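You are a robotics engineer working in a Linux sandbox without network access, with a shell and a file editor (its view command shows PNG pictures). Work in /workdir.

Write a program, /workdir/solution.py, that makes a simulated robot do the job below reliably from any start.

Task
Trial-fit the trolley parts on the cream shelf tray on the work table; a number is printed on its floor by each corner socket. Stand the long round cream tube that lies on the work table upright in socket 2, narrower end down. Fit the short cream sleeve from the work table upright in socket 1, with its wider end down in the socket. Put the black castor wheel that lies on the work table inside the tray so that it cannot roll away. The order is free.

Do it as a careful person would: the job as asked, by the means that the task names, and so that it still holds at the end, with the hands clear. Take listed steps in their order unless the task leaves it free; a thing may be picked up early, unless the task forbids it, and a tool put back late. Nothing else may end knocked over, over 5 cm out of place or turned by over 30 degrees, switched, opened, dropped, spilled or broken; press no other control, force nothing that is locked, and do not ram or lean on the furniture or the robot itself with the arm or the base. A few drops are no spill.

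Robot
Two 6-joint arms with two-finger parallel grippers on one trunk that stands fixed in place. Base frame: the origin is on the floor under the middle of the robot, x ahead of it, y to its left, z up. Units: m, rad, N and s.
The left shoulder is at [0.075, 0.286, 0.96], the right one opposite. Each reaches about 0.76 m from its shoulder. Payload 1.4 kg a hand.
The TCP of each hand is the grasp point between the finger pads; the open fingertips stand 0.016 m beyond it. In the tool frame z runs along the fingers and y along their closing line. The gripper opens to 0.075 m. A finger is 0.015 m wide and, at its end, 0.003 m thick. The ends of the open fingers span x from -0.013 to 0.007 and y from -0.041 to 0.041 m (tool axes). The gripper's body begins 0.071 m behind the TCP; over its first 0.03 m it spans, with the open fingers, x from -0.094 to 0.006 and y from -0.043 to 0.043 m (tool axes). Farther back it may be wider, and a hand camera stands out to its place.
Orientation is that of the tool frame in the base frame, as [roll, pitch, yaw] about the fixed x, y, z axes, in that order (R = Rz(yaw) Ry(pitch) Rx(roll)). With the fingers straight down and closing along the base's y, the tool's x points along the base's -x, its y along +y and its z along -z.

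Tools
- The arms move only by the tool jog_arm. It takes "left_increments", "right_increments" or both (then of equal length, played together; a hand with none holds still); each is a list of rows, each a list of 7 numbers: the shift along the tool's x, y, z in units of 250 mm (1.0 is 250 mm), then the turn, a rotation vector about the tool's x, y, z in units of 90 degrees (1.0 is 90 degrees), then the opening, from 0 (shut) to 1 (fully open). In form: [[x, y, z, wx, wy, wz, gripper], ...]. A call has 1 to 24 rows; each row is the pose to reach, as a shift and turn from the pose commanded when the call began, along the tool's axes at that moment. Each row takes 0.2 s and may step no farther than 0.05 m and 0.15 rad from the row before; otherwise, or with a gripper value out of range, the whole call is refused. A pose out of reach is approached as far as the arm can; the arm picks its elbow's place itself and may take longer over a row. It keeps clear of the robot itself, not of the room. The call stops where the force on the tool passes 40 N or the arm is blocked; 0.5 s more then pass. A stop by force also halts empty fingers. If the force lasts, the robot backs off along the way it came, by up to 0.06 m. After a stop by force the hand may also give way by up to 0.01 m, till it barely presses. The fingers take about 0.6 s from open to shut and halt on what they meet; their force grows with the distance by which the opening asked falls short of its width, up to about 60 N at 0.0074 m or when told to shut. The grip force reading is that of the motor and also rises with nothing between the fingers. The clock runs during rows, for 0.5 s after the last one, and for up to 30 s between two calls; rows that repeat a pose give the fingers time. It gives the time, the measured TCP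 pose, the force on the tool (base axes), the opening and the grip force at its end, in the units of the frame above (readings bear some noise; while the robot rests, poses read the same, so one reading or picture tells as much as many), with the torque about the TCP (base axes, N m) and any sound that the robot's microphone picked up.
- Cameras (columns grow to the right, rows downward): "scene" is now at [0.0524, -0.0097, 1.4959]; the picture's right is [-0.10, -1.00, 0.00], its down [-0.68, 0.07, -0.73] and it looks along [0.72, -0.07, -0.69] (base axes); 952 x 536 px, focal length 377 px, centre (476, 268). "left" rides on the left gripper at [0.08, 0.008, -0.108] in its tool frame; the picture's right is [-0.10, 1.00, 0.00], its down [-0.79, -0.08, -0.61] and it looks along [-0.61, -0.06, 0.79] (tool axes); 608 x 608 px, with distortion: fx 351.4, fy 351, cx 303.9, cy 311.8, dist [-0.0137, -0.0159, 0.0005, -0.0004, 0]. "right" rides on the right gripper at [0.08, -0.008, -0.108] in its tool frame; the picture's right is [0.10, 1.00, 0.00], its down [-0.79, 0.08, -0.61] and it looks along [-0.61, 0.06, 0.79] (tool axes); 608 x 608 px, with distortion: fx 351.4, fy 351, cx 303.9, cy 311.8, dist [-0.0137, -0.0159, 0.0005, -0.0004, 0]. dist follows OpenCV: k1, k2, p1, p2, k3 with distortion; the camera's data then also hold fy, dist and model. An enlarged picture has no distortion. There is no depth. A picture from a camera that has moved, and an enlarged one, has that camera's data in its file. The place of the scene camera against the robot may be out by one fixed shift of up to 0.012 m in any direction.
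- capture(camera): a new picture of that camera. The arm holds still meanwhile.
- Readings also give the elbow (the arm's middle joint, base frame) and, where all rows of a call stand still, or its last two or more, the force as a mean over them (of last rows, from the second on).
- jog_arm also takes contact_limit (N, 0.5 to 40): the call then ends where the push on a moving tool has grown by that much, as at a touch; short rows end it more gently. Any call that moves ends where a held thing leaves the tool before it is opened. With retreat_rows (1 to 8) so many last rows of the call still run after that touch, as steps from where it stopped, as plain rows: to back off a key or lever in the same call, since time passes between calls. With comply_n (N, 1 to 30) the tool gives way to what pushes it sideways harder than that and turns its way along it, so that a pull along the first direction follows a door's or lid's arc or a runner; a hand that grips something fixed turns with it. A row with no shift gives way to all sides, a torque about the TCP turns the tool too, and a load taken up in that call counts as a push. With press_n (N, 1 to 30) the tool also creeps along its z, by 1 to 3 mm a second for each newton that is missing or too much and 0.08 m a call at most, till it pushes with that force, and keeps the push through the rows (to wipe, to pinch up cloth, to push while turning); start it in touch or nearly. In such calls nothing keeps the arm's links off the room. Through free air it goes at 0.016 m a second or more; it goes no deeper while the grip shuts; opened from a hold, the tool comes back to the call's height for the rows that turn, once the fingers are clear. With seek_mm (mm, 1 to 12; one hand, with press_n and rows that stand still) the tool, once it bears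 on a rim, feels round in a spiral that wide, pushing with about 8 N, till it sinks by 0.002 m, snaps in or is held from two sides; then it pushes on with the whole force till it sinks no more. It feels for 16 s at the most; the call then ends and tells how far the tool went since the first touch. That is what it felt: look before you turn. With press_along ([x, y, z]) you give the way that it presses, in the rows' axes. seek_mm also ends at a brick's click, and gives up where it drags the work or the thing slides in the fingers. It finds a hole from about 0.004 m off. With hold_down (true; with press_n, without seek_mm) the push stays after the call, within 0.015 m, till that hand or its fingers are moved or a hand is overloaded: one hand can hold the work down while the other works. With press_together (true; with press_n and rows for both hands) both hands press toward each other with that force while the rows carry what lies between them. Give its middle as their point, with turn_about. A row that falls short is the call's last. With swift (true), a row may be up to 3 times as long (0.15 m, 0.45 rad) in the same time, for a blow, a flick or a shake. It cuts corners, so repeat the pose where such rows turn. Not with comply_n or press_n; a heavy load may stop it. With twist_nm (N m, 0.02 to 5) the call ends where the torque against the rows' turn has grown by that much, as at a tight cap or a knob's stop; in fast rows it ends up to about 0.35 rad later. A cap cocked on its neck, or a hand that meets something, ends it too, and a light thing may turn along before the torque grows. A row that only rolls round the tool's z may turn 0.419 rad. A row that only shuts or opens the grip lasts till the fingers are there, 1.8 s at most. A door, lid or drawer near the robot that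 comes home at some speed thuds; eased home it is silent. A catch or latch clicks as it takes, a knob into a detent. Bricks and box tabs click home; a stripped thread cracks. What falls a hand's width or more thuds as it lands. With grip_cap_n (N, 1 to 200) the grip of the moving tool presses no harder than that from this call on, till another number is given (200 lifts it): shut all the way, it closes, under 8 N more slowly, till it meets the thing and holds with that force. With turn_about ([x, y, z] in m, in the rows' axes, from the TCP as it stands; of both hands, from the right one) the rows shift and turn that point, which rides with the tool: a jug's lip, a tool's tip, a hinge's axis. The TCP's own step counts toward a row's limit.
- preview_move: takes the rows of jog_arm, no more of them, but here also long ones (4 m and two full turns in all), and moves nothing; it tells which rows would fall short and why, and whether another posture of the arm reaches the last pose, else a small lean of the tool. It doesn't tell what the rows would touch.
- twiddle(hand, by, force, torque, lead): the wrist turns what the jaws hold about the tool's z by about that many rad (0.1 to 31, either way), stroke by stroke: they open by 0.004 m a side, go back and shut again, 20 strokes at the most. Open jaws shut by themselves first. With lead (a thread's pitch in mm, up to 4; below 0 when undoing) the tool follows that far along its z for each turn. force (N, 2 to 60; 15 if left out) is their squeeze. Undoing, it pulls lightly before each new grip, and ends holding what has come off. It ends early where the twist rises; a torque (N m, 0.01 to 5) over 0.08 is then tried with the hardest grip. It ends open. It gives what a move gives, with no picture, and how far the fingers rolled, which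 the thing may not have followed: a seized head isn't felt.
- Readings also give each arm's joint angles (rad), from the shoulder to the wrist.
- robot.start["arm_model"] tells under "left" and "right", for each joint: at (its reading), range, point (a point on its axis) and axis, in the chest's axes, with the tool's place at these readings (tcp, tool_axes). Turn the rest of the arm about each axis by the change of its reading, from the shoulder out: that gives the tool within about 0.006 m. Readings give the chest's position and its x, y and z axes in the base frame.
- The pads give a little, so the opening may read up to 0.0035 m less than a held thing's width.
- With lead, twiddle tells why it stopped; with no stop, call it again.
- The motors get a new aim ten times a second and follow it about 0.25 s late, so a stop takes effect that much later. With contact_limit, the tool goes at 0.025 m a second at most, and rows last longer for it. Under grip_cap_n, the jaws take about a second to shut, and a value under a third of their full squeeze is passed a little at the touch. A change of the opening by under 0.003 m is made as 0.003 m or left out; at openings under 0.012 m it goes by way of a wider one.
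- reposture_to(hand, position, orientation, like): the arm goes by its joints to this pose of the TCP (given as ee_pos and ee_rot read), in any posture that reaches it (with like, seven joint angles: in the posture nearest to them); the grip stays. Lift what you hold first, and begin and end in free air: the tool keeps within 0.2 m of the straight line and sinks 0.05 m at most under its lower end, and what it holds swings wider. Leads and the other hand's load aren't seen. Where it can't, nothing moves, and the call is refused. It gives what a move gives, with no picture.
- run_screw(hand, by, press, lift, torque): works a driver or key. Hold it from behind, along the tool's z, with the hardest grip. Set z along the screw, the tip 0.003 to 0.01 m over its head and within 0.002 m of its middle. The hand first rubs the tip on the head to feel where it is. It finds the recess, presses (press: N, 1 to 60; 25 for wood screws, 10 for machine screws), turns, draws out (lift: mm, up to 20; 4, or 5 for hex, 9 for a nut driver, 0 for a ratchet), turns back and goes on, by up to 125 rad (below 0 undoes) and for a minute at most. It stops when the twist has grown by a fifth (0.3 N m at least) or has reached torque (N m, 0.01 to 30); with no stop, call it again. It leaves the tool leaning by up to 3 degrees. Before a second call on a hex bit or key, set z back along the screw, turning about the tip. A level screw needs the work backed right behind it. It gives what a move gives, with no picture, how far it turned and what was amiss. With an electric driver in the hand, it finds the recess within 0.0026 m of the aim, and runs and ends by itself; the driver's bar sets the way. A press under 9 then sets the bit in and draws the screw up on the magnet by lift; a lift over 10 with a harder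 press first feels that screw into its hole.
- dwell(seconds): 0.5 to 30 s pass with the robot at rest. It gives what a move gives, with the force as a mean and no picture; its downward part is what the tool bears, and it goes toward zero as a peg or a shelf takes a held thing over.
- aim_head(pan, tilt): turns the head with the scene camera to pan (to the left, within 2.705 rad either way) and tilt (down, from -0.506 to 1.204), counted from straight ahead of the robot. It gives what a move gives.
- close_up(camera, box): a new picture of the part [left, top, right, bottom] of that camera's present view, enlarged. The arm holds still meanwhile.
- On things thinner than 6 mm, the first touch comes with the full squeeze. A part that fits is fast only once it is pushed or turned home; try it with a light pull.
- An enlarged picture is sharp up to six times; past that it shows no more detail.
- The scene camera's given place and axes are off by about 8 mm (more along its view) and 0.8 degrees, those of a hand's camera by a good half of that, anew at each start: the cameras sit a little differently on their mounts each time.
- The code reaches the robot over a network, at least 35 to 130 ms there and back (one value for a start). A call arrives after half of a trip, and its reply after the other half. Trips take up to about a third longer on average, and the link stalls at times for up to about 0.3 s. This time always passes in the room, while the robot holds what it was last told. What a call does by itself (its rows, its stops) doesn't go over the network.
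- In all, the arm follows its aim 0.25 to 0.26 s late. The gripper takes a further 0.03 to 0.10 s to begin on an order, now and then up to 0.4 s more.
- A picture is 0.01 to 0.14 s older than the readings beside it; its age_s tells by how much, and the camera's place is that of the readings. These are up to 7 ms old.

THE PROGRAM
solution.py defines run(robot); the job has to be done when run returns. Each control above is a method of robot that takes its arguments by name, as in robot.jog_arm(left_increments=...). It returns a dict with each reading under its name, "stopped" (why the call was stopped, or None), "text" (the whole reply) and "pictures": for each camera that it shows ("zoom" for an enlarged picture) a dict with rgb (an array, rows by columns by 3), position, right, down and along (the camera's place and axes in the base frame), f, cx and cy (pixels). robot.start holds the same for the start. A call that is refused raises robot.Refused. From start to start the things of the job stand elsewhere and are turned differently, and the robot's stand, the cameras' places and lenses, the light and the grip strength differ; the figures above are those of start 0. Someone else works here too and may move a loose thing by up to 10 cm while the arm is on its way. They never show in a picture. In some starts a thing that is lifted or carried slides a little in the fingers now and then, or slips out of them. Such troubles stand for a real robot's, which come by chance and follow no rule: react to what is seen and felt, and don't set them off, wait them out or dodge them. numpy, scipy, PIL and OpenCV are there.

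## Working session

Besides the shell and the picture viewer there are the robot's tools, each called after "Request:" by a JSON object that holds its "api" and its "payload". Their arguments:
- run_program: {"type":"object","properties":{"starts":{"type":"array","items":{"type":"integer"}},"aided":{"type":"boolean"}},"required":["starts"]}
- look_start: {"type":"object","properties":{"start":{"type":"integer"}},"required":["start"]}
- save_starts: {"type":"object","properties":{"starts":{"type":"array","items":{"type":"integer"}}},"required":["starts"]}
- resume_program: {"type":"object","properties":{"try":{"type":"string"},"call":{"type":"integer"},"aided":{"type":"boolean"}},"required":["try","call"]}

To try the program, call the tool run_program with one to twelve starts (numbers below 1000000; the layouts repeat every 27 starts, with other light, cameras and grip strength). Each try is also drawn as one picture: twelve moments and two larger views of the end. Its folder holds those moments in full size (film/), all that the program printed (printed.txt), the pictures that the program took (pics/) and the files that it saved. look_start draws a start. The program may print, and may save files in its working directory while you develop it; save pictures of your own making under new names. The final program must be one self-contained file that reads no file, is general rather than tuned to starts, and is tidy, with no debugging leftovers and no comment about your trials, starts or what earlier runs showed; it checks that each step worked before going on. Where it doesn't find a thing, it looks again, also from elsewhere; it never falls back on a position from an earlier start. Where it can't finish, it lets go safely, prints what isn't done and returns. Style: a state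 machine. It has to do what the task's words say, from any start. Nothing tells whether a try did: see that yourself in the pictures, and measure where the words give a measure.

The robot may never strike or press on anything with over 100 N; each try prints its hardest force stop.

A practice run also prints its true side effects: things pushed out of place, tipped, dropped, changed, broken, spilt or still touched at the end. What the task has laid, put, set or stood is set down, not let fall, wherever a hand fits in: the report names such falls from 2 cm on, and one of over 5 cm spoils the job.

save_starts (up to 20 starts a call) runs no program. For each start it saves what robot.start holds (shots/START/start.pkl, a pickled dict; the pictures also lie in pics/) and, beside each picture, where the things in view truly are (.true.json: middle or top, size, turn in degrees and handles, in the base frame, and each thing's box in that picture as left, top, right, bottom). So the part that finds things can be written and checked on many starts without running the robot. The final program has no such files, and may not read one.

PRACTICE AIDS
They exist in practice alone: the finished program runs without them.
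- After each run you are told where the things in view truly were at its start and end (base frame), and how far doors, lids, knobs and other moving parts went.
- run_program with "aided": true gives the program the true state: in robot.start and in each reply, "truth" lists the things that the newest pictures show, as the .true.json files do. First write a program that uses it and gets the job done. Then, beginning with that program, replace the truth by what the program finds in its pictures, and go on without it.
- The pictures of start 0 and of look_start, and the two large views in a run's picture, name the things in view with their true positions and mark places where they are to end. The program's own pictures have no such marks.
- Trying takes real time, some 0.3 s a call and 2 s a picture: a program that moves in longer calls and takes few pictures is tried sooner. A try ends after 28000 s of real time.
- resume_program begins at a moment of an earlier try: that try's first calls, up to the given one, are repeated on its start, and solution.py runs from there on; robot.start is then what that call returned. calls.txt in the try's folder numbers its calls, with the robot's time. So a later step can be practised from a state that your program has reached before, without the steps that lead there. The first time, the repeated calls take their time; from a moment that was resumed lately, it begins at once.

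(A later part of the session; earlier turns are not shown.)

```bash
cd /workdir/dev/src; cat 70_job.py
```

```text
# ---------------------------------------------------------------- the job

ORDER = (CASTOR, SLEEVE, POST)
HEAD_POSES = ((0.0, 0.92), (0.45, 1.05), (-0.45, 1.05), (0.0, 1.15))
SWINGS = (1.8, 0.9, 0.0)  # an arm rests at the first, and its camera searches from all
HOVER = 0.009  # a tube is lined up at this height over its socket
ENTRY_SHORT, ENTRY_LEANS = 0.002, (0.06, 0.04, 0.02, 0.0)
PUSHES = (22, 25, 28, 30)
MAX_ROUNDS = 36


class State(Enum):
    SURVEY = auto()
    SEARCH = auto()
    CHOOSE = auto()
    SLIDE_TRAY = auto()
    PICK = auto()
    CARRY_TO_SOCKET = auto()
    LINE_UP = auto()
    ENTER = auto()
    PUSH_HOME = auto()
    SET_DOWN = auto()
    RELEASE = auto()
    RECOVER = auto()
    FINISH = auto()
    END = auto()


class Job:
    """The state machine. Each state is a method that returns the next state."""

    def __init__(self, robot):
        self.robot = robot
        self.arms = [Arm(robot, linkage) for linkage in LINKAGES]
        self.surveyor = Surveyor(robot)
        self.arm = self.scene = self.move = self.socket = self.troubled = None
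        self.tray_home = None  # where the tray stood before the robot shifted it
        self.expected = {}  # where each part was last seen or put
        self.placed = set()  # the parts that were set down at their goals or pushed home
        self.failed_grasps = []
        self.attempts = dict.fromkeys(ORDER, 0)
        self.rounds = self.entries = self.slides_back = 0

    def run(self):
        state = State.SURVEY
        while state is not State.END:
            log("==", state.name)  #DBG
            try:
                state = getattr(self, state.name.lower())()
            except (Trouble, self.robot.Refused) as trouble:
                print(f"{state.name.lower()}: {trouble}")
                log("TROUBLE", trouble)  #DBG
                self.troubled = state
                self.rounds += 1
                state = State.RECOVER if self.rounds < MAX_ROUNDS + 6 or self.arm.held else State.FINISH

    def obstacles(self, shape=None):
        if not self.scene:
            return [Body(Tray(), np.array([0.6, 0.0, RIM]), np.eye(3))]
        return [self.scene.tray] + [body for key, body in self.expected.items() if key is not shape]

    def is_at_goal(self, shape):
        part = self.scene.parts.get(shape)
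        if not part:
            return False
        if shape is CASTOR:
            return Tray().outline(self.scene.tray.local(part.origin)) < -0.02 and part.origin[2] < FLOOR + 0.04
        off = part.origin - self.scene.socket(SOCKET_NUMBER[shape]).origin
        return norm(off[:2]) < 0.012 and off[2] < -0.006 and part.lean < 0.2

    def is_done(self, shape):
        return shape in self.placed and self.is_at_goal(shape)

    def swing(self, arm, swing):
        self.arm, perch = arm, arm.linkage.perch(swing)
        if norm(arm.reading.origin - perch.origin) > 0.05:
            arm.travel(perch, self.obstacles())

    def survey(self):
        """Swing the arms aside and find everything, from further head poses if need be."""
        self.rounds += 1
        for arm in self.arms:
            self.swing(arm, SWINGS[0])
        last = self.scene and replace(self.scene, parts=self.expected)
        found, scene = {}, None
        for pan, tilt in HEAD_POSES:
            scene = self.surveyor.survey(pan, tilt, last) or scene
            found = {**scene.parts, **found} if scene else found
            if len(found) == len(ORDER):
                break
        if not scene:
            return State.FINISH
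        if not last:
            self.tray_home = scene.tray
        elif norm(scene.tray.origin - last.tray.origin) > 0.04:
            self.tray_home = self.tray_home.inside(last.tray).carried_by(scene.tray)  # someone else moved it
        self.scene = replace(scene, parts=found)
        self.expected = {**{shape: last.with_tray_at(scene.tray).parts[shape] for shape in self.placed}, **found}
        report(self)  #DBG
        return State.CHOOSE if len(found) == len(ORDER) else State.SEARCH

    def search(self):
        """Look from elsewhere, with the hands' cameras, for what the head didn't find."""
        for arm in self.arms:
            arm.skew = np.eye(3)
        for swing, arm in itertools.product(SWINGS, self.arms):
            if len(self.scene.parts) < len(ORDER):
                with contextlib.suppress(Trouble):
                    self.swing(arm, swing)
                    self.scene.parts = self.surveyor.search(arm, self.scene)
                    self.expected.update(self.scene.parts)
                self.swing(arm, SWINGS[0])
        report(self)  #DBG
        return State.CHOOSE

    def choose(self):
        """Take the next part that can be moved. The tray is slid into reach where need be, and back in the end."""
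        planner = Planner(self.scene, self.failed_grasps)
        waiting = [shape for shape in ORDER if shape in self.scene.parts and not self.is_done(shape)]
        waiting.sort(key=lambda shape: self.attempts[shape] // 6)
        for shape in waiting if self.rounds < MAX_ROUNDS else []:
            tubes = [shape] + [other for other in waiting if other not in (shape, CASTOR)]
            slide = shape is not CASTOR and not planner.in_reach(shape) and planner.slide_into_reach(tubes)
            self.move, state = (slide, State.SLIDE_TRAY) if slide else (planner.next_move(shape), State.PICK)
            if self.move:
                self.arm = self.arms[self.move.arm]
                self.attempts[shape] += 1
                log("move", shape.name, state.name, self.arm.name, GRASPS[shape][self.move.grasp].round(2), mm(self.move.target.origin), deg(self.move.part.turn_to(self.move.target)), self.move.fits)  #DBG
                return state
        tray, home = self.scene.tray, self.tray_home
        if self.slides_back < 3 and (norm(tray.origin - home.origin) > 0.03 or norm(tray.turn_to(home)) > 0.2):
            self.slides_back += 1
            targets = [tray.toward(home, share) for share in (1, 0.7, 0.4)]
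            moves = (planner.slide_to(target) for target in targets if planner.can_slide(target, 0.005))
            self.move = next(filter(None, moves), None)
            if self.move:
                self.arm = self.arms[self.move.arm]
                return State.SLIDE_TRAY
        return State.FINISH

    def slide_tray(self):
        """Pinch a wall of the tray squarely and slide it over the table."""
        arm, tray = self.arm, self.scene.tray
        pinch = self.move.hold_at_part.carried_by(tray)
        log("slide", arm.name, mm(self.move.target.origin - tray.origin), deg(tray.turn_to(self.move.target)), "at", mm(pinch.origin))  #DBG
        self.failed_grasps.append(pinch)
        arm.opening, arm.skew = TRAY_GAP, np.eye(3)
        arm.travel(pinch.moved(0.06 * UP), self.obstacles())
        arm.settle(pinch.moved(0.035 * UP))
        outward = unit(pinch.rotation[:, 1] * FLAT)
        outward *= np.sign(outward @ (pinch.origin - tray.origin))
        wall = arm.sight_wall(Body(Wall(), pinch.origin, np.column_stack([UP, outward, np.cross(UP, outward)])))
        log("  wall", wall and (round(wall.quality, 2), mm(wall.origin - pinch.origin)), "skew", deg(turn_vector(arm.skew)))  #DBG
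        if not wall:
            raise Trouble("the tray's wall isn't where it was seen")
        pinch = pinch.moved((wall.origin - pinch.origin) @ outward * outward)
        arm.settle(pinch)
        arm.set_opening(0.0)
        log("  pinched", arm.width, mm(arm.tool.origin - pinch.origin))  #DBG
        if not 0.01 < arm.width < 0.026:
            raise Trouble("the fingers missed the tray's wall")
        goal = arm.tool.inside(tray).carried_by(self.move.target)
        self.scene = self.scene.with_tray_at(self.move.target)
        self.expected.update(self.scene.parts)
        arm.drag(goal)
        log("  left", mm(goal.origin - arm.tool.origin), deg(arm.tool.turn_to(goal)), arm.readings[arm.name + "_contact_force"])  #DBG
        if norm(goal.origin - arm.tool.origin) < 0.015:
            self.failed_grasps.pop()
        arm.set_opening(TRAY_GAP)
        arm.shift(0.06 * UP)
        return State.SURVEY

    def approach(self, grasp):
        """Close in on the part under the hand's camera. Returns how far it lies from where the survey had it."""
        arm, shape, tray = self.arm, self.move.part.shape, self.scene.tray
        surveyed, error, reach = self.scene.parts[shape], np.zeros(3), 0.04
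        arm.travel(grasp.moved(-APPROACH * grasp.axis), self.obstacles())
        for standoff in (APPROACH, 0.035, 0.0):
            within = 0.003 + 0.1 * standoff
            for attempt in range(3):
                if standoff < APPROACH or attempt:
                    arm.settle(grasp.moved(error - standoff * grasp.axis), within)
                part = arm.sight(arm.look(), surveyed.moved(error), reach, [tray.moved(error)])
                if not part or norm(part.origin - surveyed.origin) > 0.05:
                    raise Trouble(f"the {shape.name} isn't where it was seen")
                shift = part.origin - surveyed.origin - error
                if shape is POST and not shows_foot(part):
                    shift -= (shift @ surveyed.axis) * surveyed.axis
                error, reach = error + shift, 0.015
                off = norm(grasp.origin + error - standoff * grasp.axis - arm.tool.origin)
                log("  off", standoff, mm(grasp.moved(error - standoff * grasp.axis).inside(arm.tool).origin), deg(arm.tool.turn_to(grasp)))  #DBG
                if off < within * (1 + attempt / 2):
                    break
        if off > 0.008:
            raise Trouble(f"the hand doesn't get to the {shape.name}")
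        return error

    def pick(self):
        """Grip the part and lift it, unless it stands in its socket and only needs the push."""
        arm, shape = self.arm, self.move.part.shape
        arm.opening = self.move.gap
        grasp = self.move.hold_at_part.carried_by(self.move.part)
        self.placed.discard(shape)
        self.failed_grasps.append(grasp)
        balls = hand_balls(arm.opening)
        lowest = (grasp.world(balls[:, :3])[:, 2] - balls[:, 3]).min()
        error = self.approach(grasp.moved(max(ground_under(self.scene.tray, grasp.origin) + 0.004 - lowest, 0) * UP))
        before = self.move.part.moved(error).inside(arm.tool)
        arm.set_opening(0.0)
        if not 2 * shape.radius - 0.011 < arm.width < 2 * shape.radius + 0.007:
            raise Trouble(f"the fingers missed the {shape.name}")
        middle, squared = before.world(self.move.hold_at_part.origin), turn_onto(before.axis, before.axis * [1, 0, 1])
        arm.held = before.moved(-middle * [0, 1, 0], squared, middle)  # the fingers centre it and turn it square
        arm.height_error = error[2]
        self.expected.pop(shape)
        if shape is not CASTOR and self.is_at_goal(shape):
            self.socket = self.scene.socket(SOCKET_NUMBER[shape]).moved(error)
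            return State.PUSH_HOME
        arm.lift(LIFT)
        self.failed_grasps.pop()
        if shape is not CASTOR and arm.check_held(arm.look()) and arm.barely_holds():
            print(f"pick: the {shape.name} has slid to the fingertips")
            self.move = self.move.undone()
        return State.CARRY_TO_SOCKET if self.move.fits else State.SET_DOWN

    def over_socket(self, height, back=0.0):
        tool = self.arm.pose_for(seated(self.arm.held.shape, self.socket, -height), self.move.hold_at_target)
        return tool.moved(-back * unit(tool.axis * FLAT))

    def foot_from_socket(self):
        return self.arm.held.carried_by(self.arm.tool).origin - self.socket.origin

    def is_in_socket(self):
        foot = self.foot_from_socket()
        return foot[2] < -0.005 and norm(foot[:2]) < 0.015

    def outward(self):
        return unit((self.socket.origin - self.arm.linkage.base) * FLAT)

    def entry_pose(self, height):
        """The tube leans away from the shoulder with its foot a little short, since a push slides the foot outward."""
        outward, foot = self.outward(), self.socket.origin + height * UP
        tools = [self.over_socket(height).moved(-ENTRY_SHORT * outward, turn_by(lean * np.cross(UP, outward)), foot)
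                 for lean in ENTRY_LEANS]
        return next((tool for tool in tools if self.arm.slack(tool.moved(0.03 * UP)) > LEAST_SLACK), tools[-1])

    def measure(self, reach):
        """See the tube and its socket in one picture."""
        arm, view = self.arm, self.arm.look()
        shape = arm.held.shape
        close = arm.look_closely(view, self.socket.origin + HOVER / 2 * UP) if reach < 0.02 else None
        if not arm.check_held(view, [self.socket], close):
            raise Trouble(f"the {shape.name} can't be made out in the fingers")
        socket = arm.sight(view, self.socket, reach, close=close) or close and arm.sight(view, self.socket, 0.04)
        if not socket or norm(socket.origin - self.scene.socket(SOCKET_NUMBER[shape]).origin) > 0.05:
            raise Trouble("the socket isn't where it was seen")
        self.socket = socket
        log("  miss rtz", mm(np.array([self.outward(), np.cross(UP, self.outward()), UP]) @ self.foot_from_socket()), deg(np.cross(UP, arm.held.carried_by(arm.tool).axis)), "skew", deg(turn_vector(arm.skew)), arm.readings[arm.name + "_contact_force"])  #DBG

    def carry_to_socket(self):
        """Bring the tube upright before its socket and find that with the hand's camera."""
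        arm, shape = self.arm, self.arm.held.shape
        self.socket, self.entries = self.scene.socket(SOCKET_NUMBER[shape]), 0
        self.check_hold()
        spots = [self.over_socket(height, back) for height in (0.032, 0.042) for back in (0, 0.025, 0.05)]
        log("  spots", [(round(arm.share_in_view(self.socket, tool)), round(1000 * arm.slack(tool.moved(0.018 * UP)))) for tool in spots])  #DBG
        spot = max(spots, key=lambda tool: (min(arm.slack(tool.moved(0.018 * UP)), LEAST_SLACK),
                                            arm.share_in_view(self.socket, tool)))
        arm.travel(spot.moved(0.018 * UP), self.obstacles(shape))
        arm.settle(spot, 0.006)
        self.measure(0.04)
        return State.LINE_UP

    def check_hold(self):
        """The tube may have slid in the fingers, so that the hand couldn't take it all the way in."""
        arm, shape = self.arm, self.arm.held.shape
        socket = self.scene.socket(SOCKET_NUMBER[shape])
        tool = arm.pose_for(seated(shape, socket), self.move.hold_at_target)
        room = hand_room(tool.origin, tool.rotation, arm.width, self.obstacles(shape))
        log("  hold", mm([arm.slack(tool), room]), mm(tool.origin - socket.origin))  #DBG
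        if arm.slack(tool) < 0.008 or room < -0.003 or tool.origin[2] > RIM + 0.06 or arm.barely_holds():
            raise Trouble(f"the {shape.name} doesn't sit right in the fingers")

    def line_up(self):
        """Come down over the socket again and again, until the tube ends up where it is meant to."""
        for attempt in range(8):
            self.arm.come_down(self.entry_pose(HOVER if attempt else 2 * HOVER))
            self.measure(0.012)
            miss = self.foot_from_socket() + ENTRY_SHORT * self.outward()
            along, across = miss @ self.outward(), miss @ np.cross(UP, self.outward())
            if attempt and max(abs(across), abs(along) / 3, abs(miss[2] - HOVER) / 4) < 0.0005 + 0.00015 * attempt:
                break
        self.check_hold()
        return State.ENTER

    def enter(self):
        """Lower the tube into the socket and set it upright there; if it stays on the rim, line it up anew."""
        arm = self.arm
        arm.come_down(self.entry_pose(HOVER), HOVER + SNUG_DEPTH + 0.002)
        log("  entered rtz", mm(np.array([self.outward(), np.cross(UP, self.outward()), UP]) @ self.foot_from_socket()), true_depth(arm.held.shape), arm.readings[arm.name + "_contact_force"])  #DBG
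        if not self.is_in_socket():
            arm.lower(self.foot_from_socket()[2] + SNUG_DEPTH, 0.005)
            log("  entered rtz", mm(np.array([self.outward(), np.cross(UP, self.outward()), UP]) @ self.foot_from_socket()), true_depth(arm.held.shape), arm.readings[arm.name + "_contact_force"])  #DBG
        if self.is_in_socket():
            arm.glide(self.over_socket(-SNUG_DEPTH - 0.002), 0.003)
            log("  upright rtz", mm(np.array([self.outward(), np.cross(UP, self.outward()), UP]) @ self.foot_from_socket()), true_depth(arm.held.shape), arm.readings[arm.name + "_contact_force"])  #DBG
            return State.PUSH_HOME
        self.entries += 1
        if self.entries > 5:
            raise Trouble(f"the {arm.held.shape.name} doesn't go into its socket")
        arm.lift(0.03)
        return State.LINE_UP

    def push_home(self):
        """Push the tube down, harder each time, until it is seen at the bottom of the socket."""
        arm, shape, before = self.arm, self.arm.held.shape, 0.0
        arm.depth_in(self.socket)  #DBG
        for force in PUSHES:
            was = arm.tool  #DBG
            with contextlib.suppress(Blocked):
                arm.press(force)
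            log("  pushed", force, mm(arm.tool.origin - was.origin), deg(turn_vector(arm.tool.rotation @ was.rotation.T)), arm.readings[arm.name + "_contact_force"])  #DBG
            depth = arm.depth_in(self.socket) or -self.foot_from_socket()[2] - 0.001
            if depth > SOCKET_DEPTH - 0.0005 or SOCKET_DEPTH - 0.0015 < depth < before + 0.0003:
                break
            before = depth
        else:
            print(f"The {shape.name} is {depth * 1000:.0f} mm deep in its socket and goes no further.")
        self.placed.add(shape)
        return State.RELEASE

    def set_down(self):
        """Lower the part until the ground has taken it."""
        arm, shape = self.arm, self.arm.held.shape
        target = self.move.target.moved(arm.height_error * UP)
        arm.travel(arm.pose_for(target, self.move.hold_at_target).moved(LIFT * UP), self.obstacles(shape))
        if shape is not CASTOR:
            arm.check_held(arm.look())
        down = arm.pose_for(target, self.move.hold_at_target)
        arm.come_down(down.moved(0.015 * UP))
        log("  above", mm(arm.tool.origin - down.origin), arm.readings[arm.name + "_contact_force"])  #DBG
        lag = arm.lower(arm.tool.origin[2] - down.origin[2] + 0.007, 0.012)
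        arm.shift(lag * UP)
        log("  down", mm(arm.tool.origin - down.origin), arm.readings[arm.name + "_contact_force"])  #DBG
        if shape is CASTOR:
            self.placed.add(shape)
        return State.RELEASE

    def release(self):
        arm = self.arm
        shape, arm.held = arm.held.shape, None
        self.expected[shape] = self.move.target
        arm.look()  #DBG
        log("  release", shape.name, true_of(shape))  #DBG
        arm.set_opening(grasp_gap(shape))
        arm.look()  #DBG
        log("  released", true_of(shape))  #DBG
        arm.shift(-APPROACH * arm.tool.axis)
        return State.SURVEY

    def recover(self):
        """Set down what is still held, or leave it in its socket; else open the hand and take it out of the way."""
        arm = self.arm
        if not arm.held:
            arm.skew = np.eye(3)
            arm.set_opening(max(arm.opening, 0.06))
            if arm.tool.origin[2] < RIM + 0.08:
                ways_out = [arm.tool.moved(0.05 * (UP - share * arm.tool.axis)) for share in (1, 0.5, 0)]
                with contextlib.suppress(Trouble):
                    arm.glide(max(ways_out, key=lambda tool: min(arm.slack(tool), LEAST_SLACK)))
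            return State.SURVEY
        if self.troubled in (State.ENTER, State.PUSH_HOME) and self.is_in_socket():
            return State.RELEASE
        if self.troubled in (State.SET_DOWN, State.RECOVER):
            with contextlib.suppress(Blocked, self.robot.Refused):
                arm.lower(arm.tool.origin[2] - TABLE, 0.025)
            return State.RELEASE
        arm.lift(0.05)
        self.move = Planner(self.scene).put_aside(self.move) or self.move.undone()
        return State.SET_DOWN

    def finish(self):
        if not self.scene:
            print("Not done: the tray wasn't found.")
            return State.END
        undone = [shape.name for shape in ORDER if not self.is_done(shape)]
        print(f"Not done: {', '.join(undone)}." if undone else "All three parts are in place.")
        return State.END


def run(robot):
    Job(robot).run()
```

```bash
cd /workdir/dev/src; cat 50_plan.py
```

```text
# ---------------------------------------------------------------- planning

APPROACH = 0.08  # the hand comes and goes along its fingers over this length
LIFT = 0.08
TRAY_GAP = 0.06
NARROW_PLAY, PLAY, WIDE_PLAY = 0.014, 0.028, 0.04  # how much wider than a part the fingers open
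STRADDLES = ((0, PLAY), (0, NARROW_PLAY), (0.25, PLAY), (-0.25, PLAY), (0.55, WIDE_PLAY), (-0.55, WIDE_PLAY))


def grasp_table(*rows):
    """Rows of: height on the part's axis, how far that lies beyond the TCP, tilt, cost, whether fit for the socket."""
    return np.array([(height, beyond, np.radians(tilt), cost, fits)
                     for height, beyond, tilts, cost, fits in rows for tilt in tilts])


GRASPS = {
    POST: grasp_table((0.064, 0, (66, 70), 0, True),
                      (0.08, 0, (66, 78, 90, 105, 120, 132, -66, -78, -90, -105), 0.5, False),
                      (0.15, 0, (66, 78, 90, 105, 120, 132, -66, -78, -90, -105, -120), 0.2, False),
                      (0.07, 0, (140,), 1.5, False), (0.045, 0, (120, 126, 132), 1.5, False),
                      (0.025, 0, (120, 126, -105), 2.5, False), (0.28, 0, (-50, -60), 2.5, False)),
    SLEEVE: grasp_table((0.047, 0.008, (35, 45), 0, True), (0.047, 0.008, (54,), 0.2, True),
                        (0.047, 0.008, (8, 22), 0.6, True), (0.047, 0.008, (61,), 1.5, False),
                        (0.02, 0, (75, 90, 105, 120, 135, 170, -75, -90, -105, -120), 0.3, False)),
    CASTOR: grasp_table((0, 0, (0, -15, 15), 0, True), (0, 0, (-30, 30), 0.3, True), (0, 0, (-45, 45, 55), 0.8, True)),
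}


def grasp_gap(shape, play=PLAY):
    return min(2 * shape.radius + play, FULL_GAP)


@dataclass
class Move:
    """One grip, and where it takes the thing. `hold` is the tool's pose in the frame of that thing."""
    arm: int
    grasp: int
    gap: float
    part: Body
    target: Body
    hold_at_part: Body
    hold_at_target: Body
    fits: bool

    def undone(self):
        return replace(self, target=self.part, hold_at_target=self.hold_at_part, fits=False)


class Places:
    """Many places of one part, with the cost of holding it there by each arm in each grasp."""

    def __init__(self, shape, origins, headings, lean, obstacles, need, extra=0.0, upward=LIFT, spins=None,
                 twist=0.0, play=PLAY, failed=(), watched=True):
        self.shape, self.origins, self.gap = shape, np.reshape(origins, (-1, 3)), grasp_gap(shape, play)
        self.frames = leaning(np.zeros(len(self.origins)) + headings, lean)
        if spins is None:
            spins = circle(24 if np.sin(lean) < 0.2 else 2)
        heights, beyond, tilts, costs, _ = GRASPS[shape].T
        self.hold_axes = turn_about(0, twist) @ pointing(spins, tilts[:, None])
        self.hold_points = heights[:, None, None] * UP - beyond[:, None, None] * self.hold_axes[..., 2]
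        balls = hand_balls(self.gap)
        hand = placed(balls[:, :3], self.hold_points[:, 0], self.hold_axes[:, 0])
        clear = (shape.distance(hand) - balls[:, 3]).min(1) > 0.002
        axes = self.frames[:, None, None] @ self.hold_axes
        tcp = self.origins[:, None, None] + np.einsum("pij,gsj->pgsi", self.frames, self.hold_points)
        usable = np.nonzero((axes[..., 2, 2] < -0.3) & clear[:, None])
        cost = np.full((len(LINKAGES), *axes.shape[:3]), np.inf)
        for arm, linkage in enumerate(LINKAGES):
            cost[arm][usable] = strain(linkage, tcp[usable], axes[usable], self.gap, obstacles, need, upward)
        if watched:
            reached = np.isfinite(cost).any(0)
            cost[:, reached] += concealment(obstacles[0], tcp[reached], axes[reached])
        for tool in failed:
            alike = np.abs(axes[..., 1] @ tool.rotation[:, 1]) * (axes[..., 2] @ tool.axis)
            cost += 1.5 * np.exp((alike - 1) / 0.08) * (norm(tcp - tool.origin) < 0.02)
        self.spin = cost.argmin(3).transpose(1, 0, 2)
        self.cost = cost.min(3).transpose(1, 0, 2) + costs + np.reshape(extra, (-1, 1, 1))

    def body(self, index):
        return Body(self.shape, self.origins[index], self.frames[index])

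    def hold(self, index, arm, grasp):
        spin = self.spin[index, arm, grasp]
        return pose(self.hold_points[grasp, spin], self.hold_axes[grasp, spin])


def strain(linkage, tcp, axes, gap, obstacles, need, upward):
    """Cost of working at each tool pose; infinite where slack or room fall short of `need`."""
    cost = np.full(len(tcp), np.inf)
    joints, slack = linkage.solve(tcp, axes)
    index = np.flatnonzero(slack > need)
    tcp, axes, joints, slack = tcp[index], axes[index], joints[index], slack[index]
    back = tcp - APPROACH * axes[..., 2]
    nearby = np.minimum(linkage.solve(back, axes)[1], linkage.solve(tcp + upward * UP, axes)[1])
    slack = np.minimum(slack, nearby + 0.008)
    room = np.min([hand_room(point, axes, gap, obstacles) for point in (tcp, (2 * tcp + back) / 3, back)], 0)
    awkward = 0.2 * (joints[:, 4] - np.pi / 2) ** 2 + 0.05 * joints[:, 5] ** 2 + 3 * axes[:, 2, 1] ** 2
    value = 0.015 / np.maximum(slack, 1e-3) + np.exp(-np.minimum(room, 0.05) / 0.008) + awkward
    cost[index] = np.where((slack > need) & (room > need - 0.014), value, np.inf)
    return cost


def concealment(tray, tcp, axes):
    """Cost of the tray hiding from the hand's camera what lies between the fingers, or the ground under them."""
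    to_ground, to_tcp = (tray.distance(np.linspace(point, tcp + axes @ HAND_CAMERA, 12)).min(0, initial=1)
                         for point in (at_height(tcp[:, :2], FLOOR + 0.005), tcp))
    return (to_ground < 0) + 6 * np.clip(2 - to_tcp / 0.008, 0, 1)


class Planner:
    """Finds how to bring a part to its goal, setting it down on the way where one grasp or arm can't do it."""
    NEED, NEED_AHEAD, NEED_AT_WORST = 0.016, 0.024, 0.008
    EXTRA_MOVE = 3.5

    def __init__(self, scene, failed=()):
        self.scene, self.failed = scene, failed

    def free(self):
        """For each cell of the grid, how far the bare table stretches around it."""
        return cv2.distanceTransform(self.scene.bare.astype(np.uint8), cv2.DIST_L2, 5) * CELL

    def resting_places(self, shape, lean, final=False):
        """Places on the table and the tray's floor where the part has room to lie; `final` ones are in the tray."""
        spots = np.array(list(itertools.product(np.arange(0.18, 0.75, 0.035), np.arange(-0.63, 0.64, 0.035))))
        headings = circle(24 if shape is POST else 12 if lean > 0.1 else 1)
        spots, headings = np.repeat(spots, len(headings), 0), np.tile(headings, len(spots))
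        tray, origins = self.scene.tray, at_height(spots, rest_height(shape, lean))
        origins[:, 2] += ground_under(tray, origins)
        balls = placed(shape.spine, origins, leaning(headings, lean))
        outline = Tray().outline(tray.local(balls))
        others = self.scene.others(shape)
        around = [np.abs(outline - Tray.WALL) - 0.02, room_around(at_height(balls[..., :2], 0.87), []),
                  sample(self.free, (balls[..., :2] - GRID[0, 0]) / CELL) - 0.02]
        around += [body.distance(balls) - body.shape.bulge for body in others[1:]]
        room = np.min(around, 0).min(1) - shape.radius - shape.bulge
        keep = (room > 0.012) & ((outline[:, 0] < 0) | (not final))
        extra = 2 * np.exp(-room / 0.015) + 1.5 * norm(origins - self.scene.parts[shape].origin)
        if final:
            extra += sum(np.exp(-norm(origins - self.scene.socket(n).origin) / 0.1) for n in SOCKET_NUMBER.values())
        if shape is SLEEVE and lean > 0:
            extra += 2
        return Places(shape, origins[keep], headings[keep], lean, others, self.NEED_AHEAD, extra[keep],
                      watched=not final)

    def starts(self, shape, need, twist=0.0, play=PLAY):
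        """The part where it is. The castor is taken beside its stem: by the tread, or by the faces if on its wheels."""
        part = self.scene.parts[shape]
        heading, lean, spins = part.heading, part.lean, None
        if shape is CASTOR and np.sin(lean) > 0.2:
            spins = np.add.outer([0, np.pi], [0, -0.3, 0.3]).ravel()
            if lean > 1.1:
                heading, lean = heading + np.pi / 2, 0
        return Places(shape, part.origin, heading, lean, self.scene.others(shape), need, upward=LIFT / 2, spins=spins,
                      twist=twist, play=play, failed=self.failed)

    def goals(self, shape, need):
        """Where the part is to end."""
        if shape is CASTOR:
            return self.resting_places(shape, 0, True)
        seat = seated(shape, self.scene.socket(SOCKET_NUMBER[shape])).origin
        places = Places(shape, seat, 0, 0, self.scene.others(shape), need, upward=0.06)
        places.cost += np.where(GRASPS[shape][:, -1] > 0, 0, np.inf)
        return places

    def stages(self, shape):
        leans = {POST: (np.pi / 2,), SLEEVE: (0, np.pi / 2), CASTOR: (0,)}[shape]
        return [self.resting_places(shape, lean) for lean in leans]

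    def in_reach(self, shape, need=NEED):
        """Whether a tube's socket can be reached, and the tube itself if it has come to lie in the tray."""
        if not np.isfinite(self.goals(shape, need).cost).any():
            return False
        rides = self.scene.rides(self.scene.parts[shape])
        return not rides or np.isfinite(self.starts(shape, self.NEED_AT_WORST, play=NARROW_PLAY).cost).any()

    def targets(self, shape):
        """Where a move may end, each with the cost of getting to the goal from there in up to two more moves."""
        goals, stages = self.goals(shape, self.NEED), self.stages(shape)
        targets = [(goals, goals.cost)]
        for _ in range(2):
            onward = self.EXTRA_MOVE + np.min([cost.min(0, initial=np.inf) for _, cost in targets], 0)
            targets[1:] = [(stage, stage.cost + (stage.cost + onward).min((1, 2), keepdims=True)) for stage in stages]
        return targets

    def next_move(self, shape):
        """The first move of the easiest sequence that brings the part to its goal, or None.

        A lying tube that leaves no better way is taken with the fingers less wide, or with the hand twisted.
        """
        lies = shape is not CASTOR and abs(self.scene.parts[shape].axis[2]) < 0.5
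        starts = [self.starts(shape, need, *straddle) for straddle in (STRADDLES if lies else STRADDLES[:1])
                  for need in (self.NEED, self.NEED_AT_WORST)]
        targets = self.targets(shape)
        totals = np.array([[here.cost[0] + cost.min(0, initial=np.inf) + 3 * rank for _, cost in targets]
                           for rank, here in enumerate(starts)])
        if not np.isfinite(totals).any():
            return None
        rank, group, arm, grasp = np.unravel_index(totals.argmin(), totals.shape)
        here, (places, cost) = starts[rank], targets[group]
        index = cost[:, arm, grasp].argmin()
        return Move(arm, grasp, here.gap, here.body(0), places.body(index), here.hold(0, arm, grasp),
                    places.hold(index, arm, grasp), group == 0 and shape is not CASTOR)

    def put_aside(self, move):
        """The same move, but ending at the best place where the part can be set down; None if there is none."""
        options = [(cost, index, places) for places in self.stages(move.part.shape)
                   for index, cost in enumerate(places.cost[:, move.arm, move.grasp]) if np.isfinite(cost)]
        if not options:
            return None
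        _, index, places = min(options, key=lambda option: option[0])
        return replace(move, target=places.body(index), fits=False,
                       hold_at_target=places.hold(index, move.arm, move.grasp))

    def tray_room(self, tray, berth):
        """Clearance of the tray at some place from the robot's stand and, less `berth`, from the parts beside it."""
        gaps = [tray.shape.outline(tray.local(body.world(body.shape.spine))).min() - body.shape.radius - berth
                for body in self.scene.parts.values() if not self.scene.rides(body)]
        return np.array([room_around(tray.world(Tray.WALLS), []).min(), *gaps]) - Tray.BOSS

    def slide_into_reach(self, shapes):
        """The least slide of the tray after which these tubes, or else the first of them, can be fitted; or None."""
        tray, options = self.scene.tray, []
        for x, y, turn in itertools.product(np.arange(-20, 9) * 0.01, np.arange(-4, 5) * 0.03, np.arange(-4, 5) * 0.15):
            target = tray.moved([x, y, 0], turn_about(2, turn))
            not_bare = sample(self.free, (target.world(Tray.WALLS)[None, :, :2] - GRID[0, 0]) / CELL) < Tray.BOSS
            options.append((np.hypot(x, y) + 0.45 * abs(turn) + 0.003 * not_bare.sum(), target))
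        options.sort(key=lambda option: option[0])
        for wanted, spare, most_cost in ((shapes, 0.018, 0.15), (shapes[:1], 0.018, 0.2), (shapes[:1], 0.01, 0.3),
                                         (shapes[:1], 0.002, np.inf)):
            for cost, target in options:
                after = Planner(self.scene.with_tray_at(target))
                if (cost < most_cost and self.can_slide(target, min(2 * spare, 0.02))
                        and all(after.in_reach(shape, self.NEED + spare) for shape in wanted)):
                    move = self.slide_to(target)
                    if move:
                        return move
        return None

    def can_slide(self, target, berth):
        """Whether the tray keeps clear on its way, or at least comes no nearer to what it is too near to."""
        now, *later = (self.tray_room(self.scene.tray.toward(target, share), berth) for share in (0, 0.5, 1))
        return np.all(np.array(later) > np.minimum(now, 0) - 0.001)

    def slide_to(self, target):
        """The move that slides the tray to a place by one of its walls, or None."""
        tray, holds, costs = self.scene.tray, [], []
        for normal, side, along, flip, tilt, lean in itertools.product(
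                (0, 1), (-1, 1), (0, -0.05, 0.05, -0.1, 0.1), (0, np.pi), (0, -0.3, 0.3), (0, -0.2, 0.2)):
            place = side * (Tray.CORNERS[2, normal] + Tray.WALL) * np.eye(3)[normal] + along * np.eye(3)[1 - normal]
            along_wall = pointing((1 - normal) * np.pi / 2 + flip, tilt)
            holds.append(pose(place - 0.007 * UP, along_wall @ turn_about(0, lean)))
            off_line = norm(np.cross(tray.rotation @ place, unit(target.origin - tray.origin)))
            costs.append(12 * off_line + abs(tilt) + 3 * abs(lean))
        costs = np.tile(costs, (len(LINKAGES), 1))
        for scene in (self.scene, self.scene.with_tray_at(target)):
            tcp = scene.tray.world(np.array([hold.origin for hold in holds]))
            axes = scene.tray.rotation @ np.array([hold.rotation for hold in holds])
            obstacles = [scene.tray.moved(-UP), *scene.parts.values()]
            costs += [strain(linkage, tcp, axes, TRAY_GAP, obstacles, self.NEED_AHEAD, 0.06) for linkage in LINKAGES]
            costs += sum(3 * np.exp(-norm(tcp - tool.origin) / 0.05) for tool in self.failed)
        arm, index = np.unravel_index(costs.argmin(), costs.shape)
        move = Move(arm, 0, TRAY_GAP, tray, target, holds[index], holds[index], False)
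        return move if np.isfinite(costs.min()) else None
```

```bash
cd /workdir/dev/src; cat 60_arm.py; cat 40_kinematics.py
```

```text
# ---------------------------------------------------------------- moving and looking with one arm

MOST_SKEW = 0.22
RUN_UP = np.array([0, -0.08, -0.07, 0.15, 0, 0])  # joint offsets that raise the hand by more than friction holds back
LEAST_SLACK = 0.014


class Trouble(Exception):
    """A step didn't go as planned."""


class Blocked(Trouble):
    """Something stopped the arm."""


class Arm:
    """One arm. Its hand is turned from its readings by `skew`, which is learnt from things of known direction."""

    def __init__(self, robot, linkage):
        self.robot, self.linkage, self.name = robot, linkage, linkage.name
        self.readings = robot.start
        self.skew = np.eye(3)
        self.opening = self.width
        self.held = None  # the part in the fingers, in the tool frame
        self.height_error = 0.0  # how much higher than the survey the readings had it when it was picked up
        picture = robot.start["pictures"][self.name]
        self.camera = View(picture).camera.inside(self.reading)
        self.calibrated, self.last_view = False, None
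        self.calibrate(picture)

    @property
    def width(self):
        return self.readings[f"{self.name}_width"]

    @property
    def reading(self):
        turn = Rotation.from_euler("xyz", self.readings[f"{self.name}_ee_rot"])
        return pose(self.readings[f"{self.name}_ee_pos"], turn.as_matrix())

    @property
    def tool(self):
        return pose(np.zeros(3), self.skew).carried_by(self.reading)

    def as_read(self, tool):
        return pose(tool.origin, tool.rotation @ self.skew.T)

    def slack(self, tool):
        return self.linkage.solve(tool.origin, self.as_read(tool).rotation)[1]

    def calibrate(self, picture):
        """Find the camera's true place on the hand from the outline of the open fingers."""
        view = View(picture)
        view.shift_frame(view.camera, self.camera)
        guesses = [Body(Fingers(self.width), d * view.axes[2], np.eye(3)) for d in (0, -0.007, 0.007, -0.014, 0.014)]
        fingers = best_of([locate([view], guesses, 0.018, 0.006, 0.006, tries=3, grain=0.001)], 0.65)
        if fingers:
            self.camera, self.calibrated = self.camera.inside(fingers), True
        log("calib", self.name, fingers and (mm(fingers.origin), round(fingers.quality, 2)))  #DBG

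    def follow(self, poses):
        """Pass through poses, given as the readings would show them."""
        start = self.reading
        grip = float(np.clip(self.opening / FULL_GAP, 0, 1))
        for first in range(0, len(poses), 24):
            steps = [place.inside(start) for place in poses[first:first + 24]]
            rows = [[*(step.origin / 0.25).tolist(), *(turn_vector(step.rotation) * 2 / np.pi).tolist(), grip]
                    for step in steps]
            self.readings = self.robot.jog_arm(**{f"{self.name}_increments": rows})
            log("   jog", len(rows), mm(poses[first + len(steps) - 1].origin - start.origin), "miss", mm(self.reading.origin - poses[first + len(steps) - 1].origin), self.readings[self.name + "_contact_force"], lvl=2)  #DBG
            if self.held and self.width < self.held.shape.radius:
                shape, self.held = self.held.shape, None
                raise Trouble(f"the {shape.name} left the fingers")
            if self.readings["stopped"]:
                raise Blocked(f"the {self.name} arm was stopped: {self.readings['stopped']}")
            start = poses[first + len(steps) - 1]
            if "out of reach" in self.readings["text"]: log("SHORT", self.readings["text"].split("out of reach")[1][:200].split("\n")[0])  #DBG
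            if norm(self.reading.origin - start.origin) > 0.05:
                raise Trouble(f"the {self.name} hand fell short of its way")

    def line_to(self, end, pace=0.012):
        start = self.reading
        count = int(max(norm(end.origin - start.origin) / pace, norm(start.turn_to(end)) / 0.06)) + 1
        return [start.toward(end, share) for share in (*(np.arange(1, count + 1) / count), 1.0)]

    def glide(self, tool, pace=0.012):
        """Go straight to a pose and come to rest."""
        self.follow(self.line_to(self.as_read(tool), pace))

    def come_down(self, tool, beyond=0.0):
        """Reach a pose, or go `beyond` it, in one descent, which takes up the joints' friction alike each time."""
        goal = self.as_read(tool)
        joints = self.linkage.solve(goal.origin, goal.rotation)[0]
        raised = np.clip(joints + RUN_UP, JOINT_LOW + 0.03, JOINT_HIGH - 0.03)
        top, *descent = self.linkage.poses(np.linspace(raised, joints, 10))
        depths = [*np.linspace(0, beyond, round(beyond / 0.005) + 1)[1:], beyond]
        self.follow(self.line_to(top) + descent + [goal.moved(-depth * UP) for depth in depths])

    def lower(self, depth, most_lag):
        """Go down by `depth`, or until the hand lags too far behind its orders. Returns that lag."""
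        top, gone, lag = self.tool.origin[2], 0.0, 0.0
        while gone < depth - 0.0025 and lag < most_lag:
            step, before = min(depth - gone, 0.008), gone
            self.shift(-step * UP, 0.003)
            gone = top - self.tool.origin[2]
            lag = max(lag + step - (gone - before), 0)
            log("   lower", mm([depth, gone, lag]), lvl=2)  #DBG
        return lag

    def press(self, force):
        """Push straight down and ease off. Each joint is sent as far past its place as that force bends it back."""
        here = self.reading
        joints = self.linkage.solve(here.origin, here.rotation)[0]
        levers = (self.linkage.forward(joints + 1e-5 * np.eye(6))[0] - here.origin)[:, 2] / 1e-5
        shares = np.concatenate([np.arange(1, 11) / 10, [1, 1, 1], np.arange(9, -1, -1) / 10, [0]])
        way = self.linkage.poses(joints - shares[:, None] * force * levers / JOINT_STIFFNESS)
        self.follow(way[:-2] + [place.moved(-0.004 * UP) for place in way[-2:]])

    def settle(self, tool, within=0.003):
        """Glide to a pose and make up for what the soft joints leave. Corrections that only press are taken back."""
        self.glide(tool)
        misses = [tool.origin - self.tool.origin]
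        while norm(misses[-1]) > within and len(misses) < 3:
            self.glide(tool)
            misses.append(tool.origin - self.tool.origin)
        if len(misses) == 3 and norm(misses[2] - misses[0]) < 0.3 * norm(misses[0]):
            self.shift(-misses[0] - misses[1])

    def drag(self, tool):
        """Pull what is gripped to a pose against its friction, and ease off so that the hand won't spring on."""
        lead = np.zeros(3)
        for _ in range(3):
            self.glide(tool, 0.005)
            lead += tool.origin - self.tool.origin
            if norm(tool.origin - self.tool.origin) < 0.004:
                break
        self.shift(-unit(lead) * min(0.8 * norm(lead), 0.04))

    def shift(self, by, pace=0.012):
        self.glide(self.tool.moved(by), pace)

    def lift(self, height):
        """Raise the hand, drawing it in where the arm's reach would run out."""
        top = self.tool.moved(height * UP)
        self.glide(top.moved(unit((self.linkage.base - top.origin) * FLAT) * np.clip(0.02 - self.slack(top), 0, 0.03)))

    def travel(self, tool, obstacles):
        held = self.held and self.held.carried_by(pose(np.zeros(3), self.skew))
        way = route(self.linkage, self.reading, self.as_read(tool), max(self.width, self.opening), obstacles, held)
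        if way is None:
            raise Trouble(f"the {self.name} arm has no clear way")
        self.follow(way)

    def set_opening(self, opening):
        self.opening = opening
        self.follow([self.reading])

    def look(self):
        picture = self.robot.capture(camera=self.name)["pictures"][self.name]
        if not self.calibrated and self.opening > 0:
            self.calibrate(picture)
        self.last_view = HandView(picture, self.camera, self.width)
        return self.last_view

    def look_closely(self, view, place):
        """An enlarged picture around a place in the base frame."""
        point = self.tool.local(place)
        half = 0.03 * view.pixels_per_metre(point)
        middle = np.clip(view.project(point), half, view.size - half - 1)
        reply = self.robot.close_up(camera=self.name, box=[int(v) for v in (*(middle - half), *(middle + half))])
        return HandView(reply["pictures"]["zoom"], self.camera, self.width)

    def sight(self, view, body, reach, blockers=(), close=None):
        """Find a thing whose direction is known near where it is expected, and learn the skew from it."""
        tool = self.tool
        expected = body.inside(tool)
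        blockers = [self.held] * bool(self.held) + [other.inside(tool) for other in blockers]
        angles, tries = ((0, -0.08, 0.08), 12) if reach > 0.02 else ((0,), 3)
        across = np.linalg.svd(expected.axis[None])[2][1:]
        turns = [turn_by(np.array(pair) @ across) for pair in itertools.product(angles, repeat=2)]
        about = expected.world(np.clip(expected.local(np.zeros(3))[2], 0, getattr(body.shape, "length", 0)) * UP)
        guesses = [expected.moved(depth * reach * unit(about - view.eye), turn, about)
                   for turn in turns for depth in (0, -0.25, 0.25, -0.5, 0.5)]
        found = locate([view], guesses, reach, 0.01, 0.06, blockers, tries)
        if found and body.shape is POST:
            found = with_foot_fitted(view, found, blockers)
        snap(view, [found], blockers)  #DBG
        log("  sight", type(body.shape).__name__, found and (round(found.quality, 2), mm(found.origin - expected.origin), deg(np.cross(expected.axis, found.axis))))  #DBG
        if not found or found.quality < SEEN - 0.05:
            return None
        if close:
            found = sharpened([close], found, blockers)
            snap(close, [found], blockers)  #DBG
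        skew = self.skew @ turn_onto(found.axis, expected.axis)
        if norm(turn_vector(skew)) > MOST_SKEW:
            return None
        if body.shape is not CASTOR:
            self.skew = skew
        return Body(body.shape, self.tool.world(found.origin), body.rotation, found.support)

    def sight_wall(self, wall):
        """Find the tray's wall under the fingers, and learn from it how far the hand is turned about them."""
        view, expected = self.look(), wall.inside(self.tool)
        guesses = [expected.moved([0, aside, 0], turn_about(2, angle))
                   for aside in np.arange(-4, 5) * 0.008 for angle in np.arange(-5, 6) * 0.03]
        found = best_of([locate([view], guesses, 0.005, (0.003, 0.01, 0.003), (0.003, 0.003, 0.05))], SURE)
        snap(view, [found])  #DBG
        if found:
            self.skew = self.skew @ turn_onto(found.axis, expected.axis)
        return found and found.carried_by(self.tool)

    def check_held(self, view, blockers=(), close=None):
        """Measure how a tube sits in the fingers, searching widely if it has slid. False if it can't be made out."""
        blockers = [other.inside(self.tool) for other in blockers]
        slack = (0.005, 0.002, 0.005), (0.02, 0.06, 0.02)
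        found = fit([view], self.held, *slack, blockers, WINDOWS[2:])
        if found.quality < SURE:
            guesses = [self.held.moved(0, turn_about(1, turn), np.zeros(3)) for turn in np.arange(-6, 7) * 0.07]
            found = best_of([found, locate([view], guesses, 0.03, *slack, blockers)])
        snap(view, [found], blockers)  #DBG
        log("  held", found and (round(found.quality, 2), mm(found.origin), deg(np.cross(self.held.axis, found.axis))), self.width)  #DBG
        if not found or found.quality < SEEN:
            return False
        self.held = sharpened([close, view], found, blockers) if close else found
        return True

    def barely_holds(self):
        """Whether the long tube has slid so far out that the fingertips hardly reach past its axis."""
        outward = unit(np.cross(self.held.axis, [0, 1, 0]))
        reach = ((Fingers.OUTLINE - self.held.origin) @ outward * np.sign(outward[2])).max()
        return self.held.shape is POST and reach < 0.005

    def share_in_view(self, body, tool):
        """How much of a thing's outline the camera would see from a tool pose, even if it lay a little elsewhere."""
        view, near = self.last_view, body.inside(tool)
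        shifts = 0.012 * np.vstack([np.eye(3), -np.eye(3)])
        return np.mean([len(visible_edges(view, near.moved(shift), [self.held])[0]) for shift in shifts])

    def depth_in(self, socket):
        """How deep the held tube is seen to stand in its socket, or None if that can't be made out."""
        view = self.look()
        close = self.look_closely(view, socket.origin)
        near = socket.inside(self.tool)
        _dump(view, close, near, self.held, true_depth(self.held.shape))  #DBG
        upright = self.held.moved(0, turn_onto(self.held.axis, near.axis), np.zeros(3))
        self.held = fit([close, view], upright, 0.002, 0.003, [near], WINDOWS[1:3] + FINE_WINDOWS)
        rotation = turn_onto(near.axis, self.held.axis) @ near.rotation
        depths = np.arange(0.008, 0.022, 0.001)
        guesses = [Body(socket.shape, self.held.world(depth * UP), rotation) for depth in depths]
        found = best_of((fit([close], guess, 0.001, 0.03, [self.held], FINE_WINDOWS) for guess in guesses), 0.3)
        snap(close, [found], [self.held])  #DBG
        log("  depth", found and (round(found.quality, 2), mm(self.held.local(found.origin))), "by readings", mm(self.held.local(near.origin)), "true", true_depth(self.held.shape))  #DBG
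        mouth = found and self.held.local(found.origin)
        return mouth[2] if found and norm(mouth[:2]) < 0.003 else None

    def pose_for(self, target, hold):
        """The tool pose near `hold` on the target that puts the held part on the target."""
        axes = hold.carried_by(target).rotation
        axes = turn_onto(axes @ self.held.axis, target.axis) @ axes
        return pose(target.origin - axes @ self.held.origin, axes)


# ---------------------------------------------------------------- the arms' geometry

SHOULDER, UPPER_ARM, FOREARM, FOREARM_BEND, WRIST = 0.02, 0.264, 0.2523, 0.2402, 0.074
WRIST_TO_TCP = np.array([0.044, 0.0, 0.1663])
JOINT_LOW = np.array([-2.583, -1.536, 0.035, -1.536, 0.035, -2.059])
JOINT_HIGH = np.array([3.019, 2.059, 3.054, 1.536, 3.107, 2.059])
JOINT_PACE = np.array([17.0, 17.0, 12.0, 8.0, 8.0, 8.0])  # rows for each radian
JOINT_STIFFNESS = np.array([80.0, 80.0, 80.0, 10.0, 10.0, 10.0])  # N m for each radian
HAND_CAMERA = np.array([0.08, 0.0, -0.108])
FULL_GAP = 0.075
STAND_MARGIN = 0.02
# Balls (x, y, z, radius) in the tool frame that cover one finger, from its inner face, and the rest of the hand.
FINGER_BALLS = np.array([[3, 1, 12, 4], [-7, 1, 12, 4], [0, 3, -4, 5], [-15, 2, -4, 4], [-2, 6, -22, 7],
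                         [-27, 3, -22, 5], [-5, 11, -42, 11], [-40, 6, -42, 7], [-8, 11, -64, 13],
                         [-58, 8, -64, 10]]) / 1000
HAND_BALLS = np.array([[-12, -27, -89, 18], [-12, 27, -89, 18], [-76, -27, -89, 18], [-76, 0, -89, 18],
                       [-76, 27, -89, 18], [-44, 0, -112, 41], [-44, 0, -166, 45], [45, 0, -128, 10],
                       [89, 0, -120, 24]]) / 1000


def hand_balls(gap):
    fingers = FINGER_BALLS + [0, gap / 2, 0, 0]
    return np.vstack([fingers, fingers * [1, -1, 1, 1], HAND_BALLS])


def placed(points, origins, rotations):
    """Points (n, 3) of a frame, for many places of that frame."""
    return points @ np.swapaxes(rotations, -1, -2) + origins[..., None, :]


def pointing(heading, tilt):
    """Tool axes with the fingers leaning from straight down toward `heading`, and a level closing line."""
    return leaning(heading, np.pi - tilt)


class Linkage:
    """Forward and inverse kinematics of one arm, for many poses at once."""

    def __init__(self, name, side):
        self.name, self.side = name, side
        self.base = np.array([0.06, -0.3 * side, 0.96])

    def perch(self, swing):
        """A pose above the table, with the arm drawn in and swung outward by `swing`."""
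        heading = -swing * self.side
        return pose(self.base + turn_about(2, heading) @ [0.24, 0, 0.06], pointing(heading, 0.1))

    def forward(self, joints):
        """TCP, tool axes, and points along the forearm."""
        swing, shoulder, elbow, pitch, yaw, roll = np.moveaxis(joints, -1, 0)
        heading = self.side * swing
        hand = leaning(heading, shoulder + elbow + pitch)
        at_elbow = (self.base + SHOULDER * turn_about(2, heading)[..., 0]
                    + UPPER_ARM * leaning(heading, shoulder)[..., 2])
        forearm = FOREARM * leaning(heading, shoulder + elbow - FOREARM_BEND)[..., 2]
        axes = hand @ turn_about(0, self.side * (yaw - np.pi / 2)) @ turn_about(2, self.side * roll)
        tcp = at_elbow + forearm + WRIST * hand[..., 2] + axes @ WRIST_TO_TCP
        return tcp, axes, at_elbow[..., None, :] + np.linspace(0, 1, 5)[:, None] * forearm[..., None, :]

    def poses(self, way):
        return [pose(*frame) for frame in zip(*self.forward(way)[:2])]

    def solve(self, tcp, axes):
        """Joint angles, and the slack in metres that the reach and the joints' ranges leave."""
        x, y, z = np.moveaxis(tcp - axes @ WRIST_TO_TCP - self.base, -1, 0)
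        heading = np.arctan2(y, x)
        c, s = np.cos(heading)[..., None], np.sin(heading)[..., None]
        outward, across = c * axes[..., 0, :] + s * axes[..., 1, :], c * axes[..., 1, :] - s * axes[..., 0, :]
        pitch = np.arctan2(outward[..., 2], axes[..., 2, 2]) % (2 * np.pi)
        yaw, roll = -np.arcsin(np.clip(across[..., 2], -1, 1)), np.arctan2(across[..., 0], across[..., 1])
        out, up = np.hypot(x, y) - SHOULDER - WRIST * np.sin(pitch), z - WRIST * np.cos(pitch)
        stretch = (out ** 2 + up ** 2 - UPPER_ARM ** 2 - FOREARM ** 2) / (2 * UPPER_ARM * FOREARM)
        bend = np.arccos(np.clip(stretch, -1, 1))
        shoulder = np.arctan2(out, up) - np.arctan2(FOREARM * np.sin(bend), UPPER_ARM + FOREARM * np.cos(bend))
        elbow = bend + FOREARM_BEND
        joints = np.stack([self.side * heading, shoulder, elbow, pitch - shoulder - elbow,
                           np.pi / 2 + self.side * yaw, self.side * roll], -1)
        in_range = np.minimum(joints - JOINT_LOW, JOINT_HIGH - joints).min(-1)
        limits = [UPPER_ARM + FOREARM - np.hypot(out, up), 0.12 * in_range, 0.12 * (1.15 - np.abs(yaw))]
        return joints, np.min(limits, 0)


LINKAGES = (Linkage("left", -1), Linkage("right", 1))


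def room_around(points, obstacles):
    """Distance to the obstacles and to the space that the robot keeps free around its stand."""
    x, y, z = np.moveaxis(points, -1, 0)
    beam = slab_distance(slab_distance(x - 0.155, np.abs(y) - 0.405), z - 0.905)
    shoulders = slab_distance(np.hypot(x - 0.06, np.abs(y) - 0.3) - 0.06, np.abs(z - 0.95) - 0.07)
    column = np.hypot(x + 0.05, y) - 0.1
    stand = [beam - STAND_MARGIN, shoulders, column]
    return np.min(stand + [body.distance(points) - body.shape.bulge for body in obstacles], 0)


def hand_room(tcp, axes, gap, obstacles):
    """Least clearance of the hand. The fingertips may come closer to the ground than to anything else."""
    balls = hand_balls(gap)
    points = placed(balls[:, :3], tcp, axes)
    leeway = np.where(balls[:, 2] > -0.01, 0.012, 0.0)
    ground = ground_under(obstacles[0], points)
    walls = room_around(np.maximum(points, (ground + 0.02)[..., None] * UP + [-9, -9, 0]), obstacles)
    return (np.minimum(points[..., 2] - ground + leeway, walls) - balls[:, 3]).min(-1)


def route(linkage, start, end, gap, obstacles, held=None):
    """Tool poses along a way through joint space that keeps the arm and its load clear, or None."""
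    def variants(here, other):
        own = linkage.solve(here.origin, here.rotation)[0]
        yield own
        for rise, draw_in in ((0.06, 0), (0.12, 0), (0.08, 0.1), (0.2, 0.1)):
            origin = here.origin + rise * UP - draw_in * unit((here.origin - linkage.base) * FLAT)
            joints, slack = linkage.solve(origin, here.rotation)
            if slack > 0.005:
                yield joints
        yield np.append(own[0], linkage.solve(other.origin, other.rotation)[0][1:])

    def room(joints):
        tcp, axes, forearm = linkage.forward(joints)
        least = np.minimum(hand_room(tcp, axes, gap, obstacles), room_around(forearm, obstacles).min(-1) - 0.045)
        if held:
            load = placed(held.world(held.shape.spine), tcp, axes)
            to_arm = norm(load[:, :, None] - forearm[:, None]).min(-1) - 0.03
            around = np.min([room_around(load, obstacles), load[..., 2] - TABLE, to_arm], 0)
            least = np.minimum(least, around.min(-1) - held.shape.radius - held.shape.bulge)
        return least

    starts, ends = list(variants(start, end)), list(variants(end, start))
    wanted = min(0.035, 0.9 * room(np.array([starts[0], ends[0]])).min() - 0.002)
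    ways = []
    for a, b in itertools.product(starts, ends):
        stops = [starts[0], a, b, ends[0]]
        legs = [np.linspace(p, q, int(np.ceil(np.abs(q - p) @ JOINT_PACE)) + 1)[1:] for p, q in zip(stops, stops[1:])]
        ways.append(np.vstack([*legs, ends[0]]))
    ways.sort(key=len)
    best, best_room = None, min(0.005, wanted - 0.005)
    for way in ways:
        least = room(way).min()
        if least > best_room:
            best, best_room = way, least
        if least >= wanted:
            break
    return None if best is None else linkage.poses(best)
```

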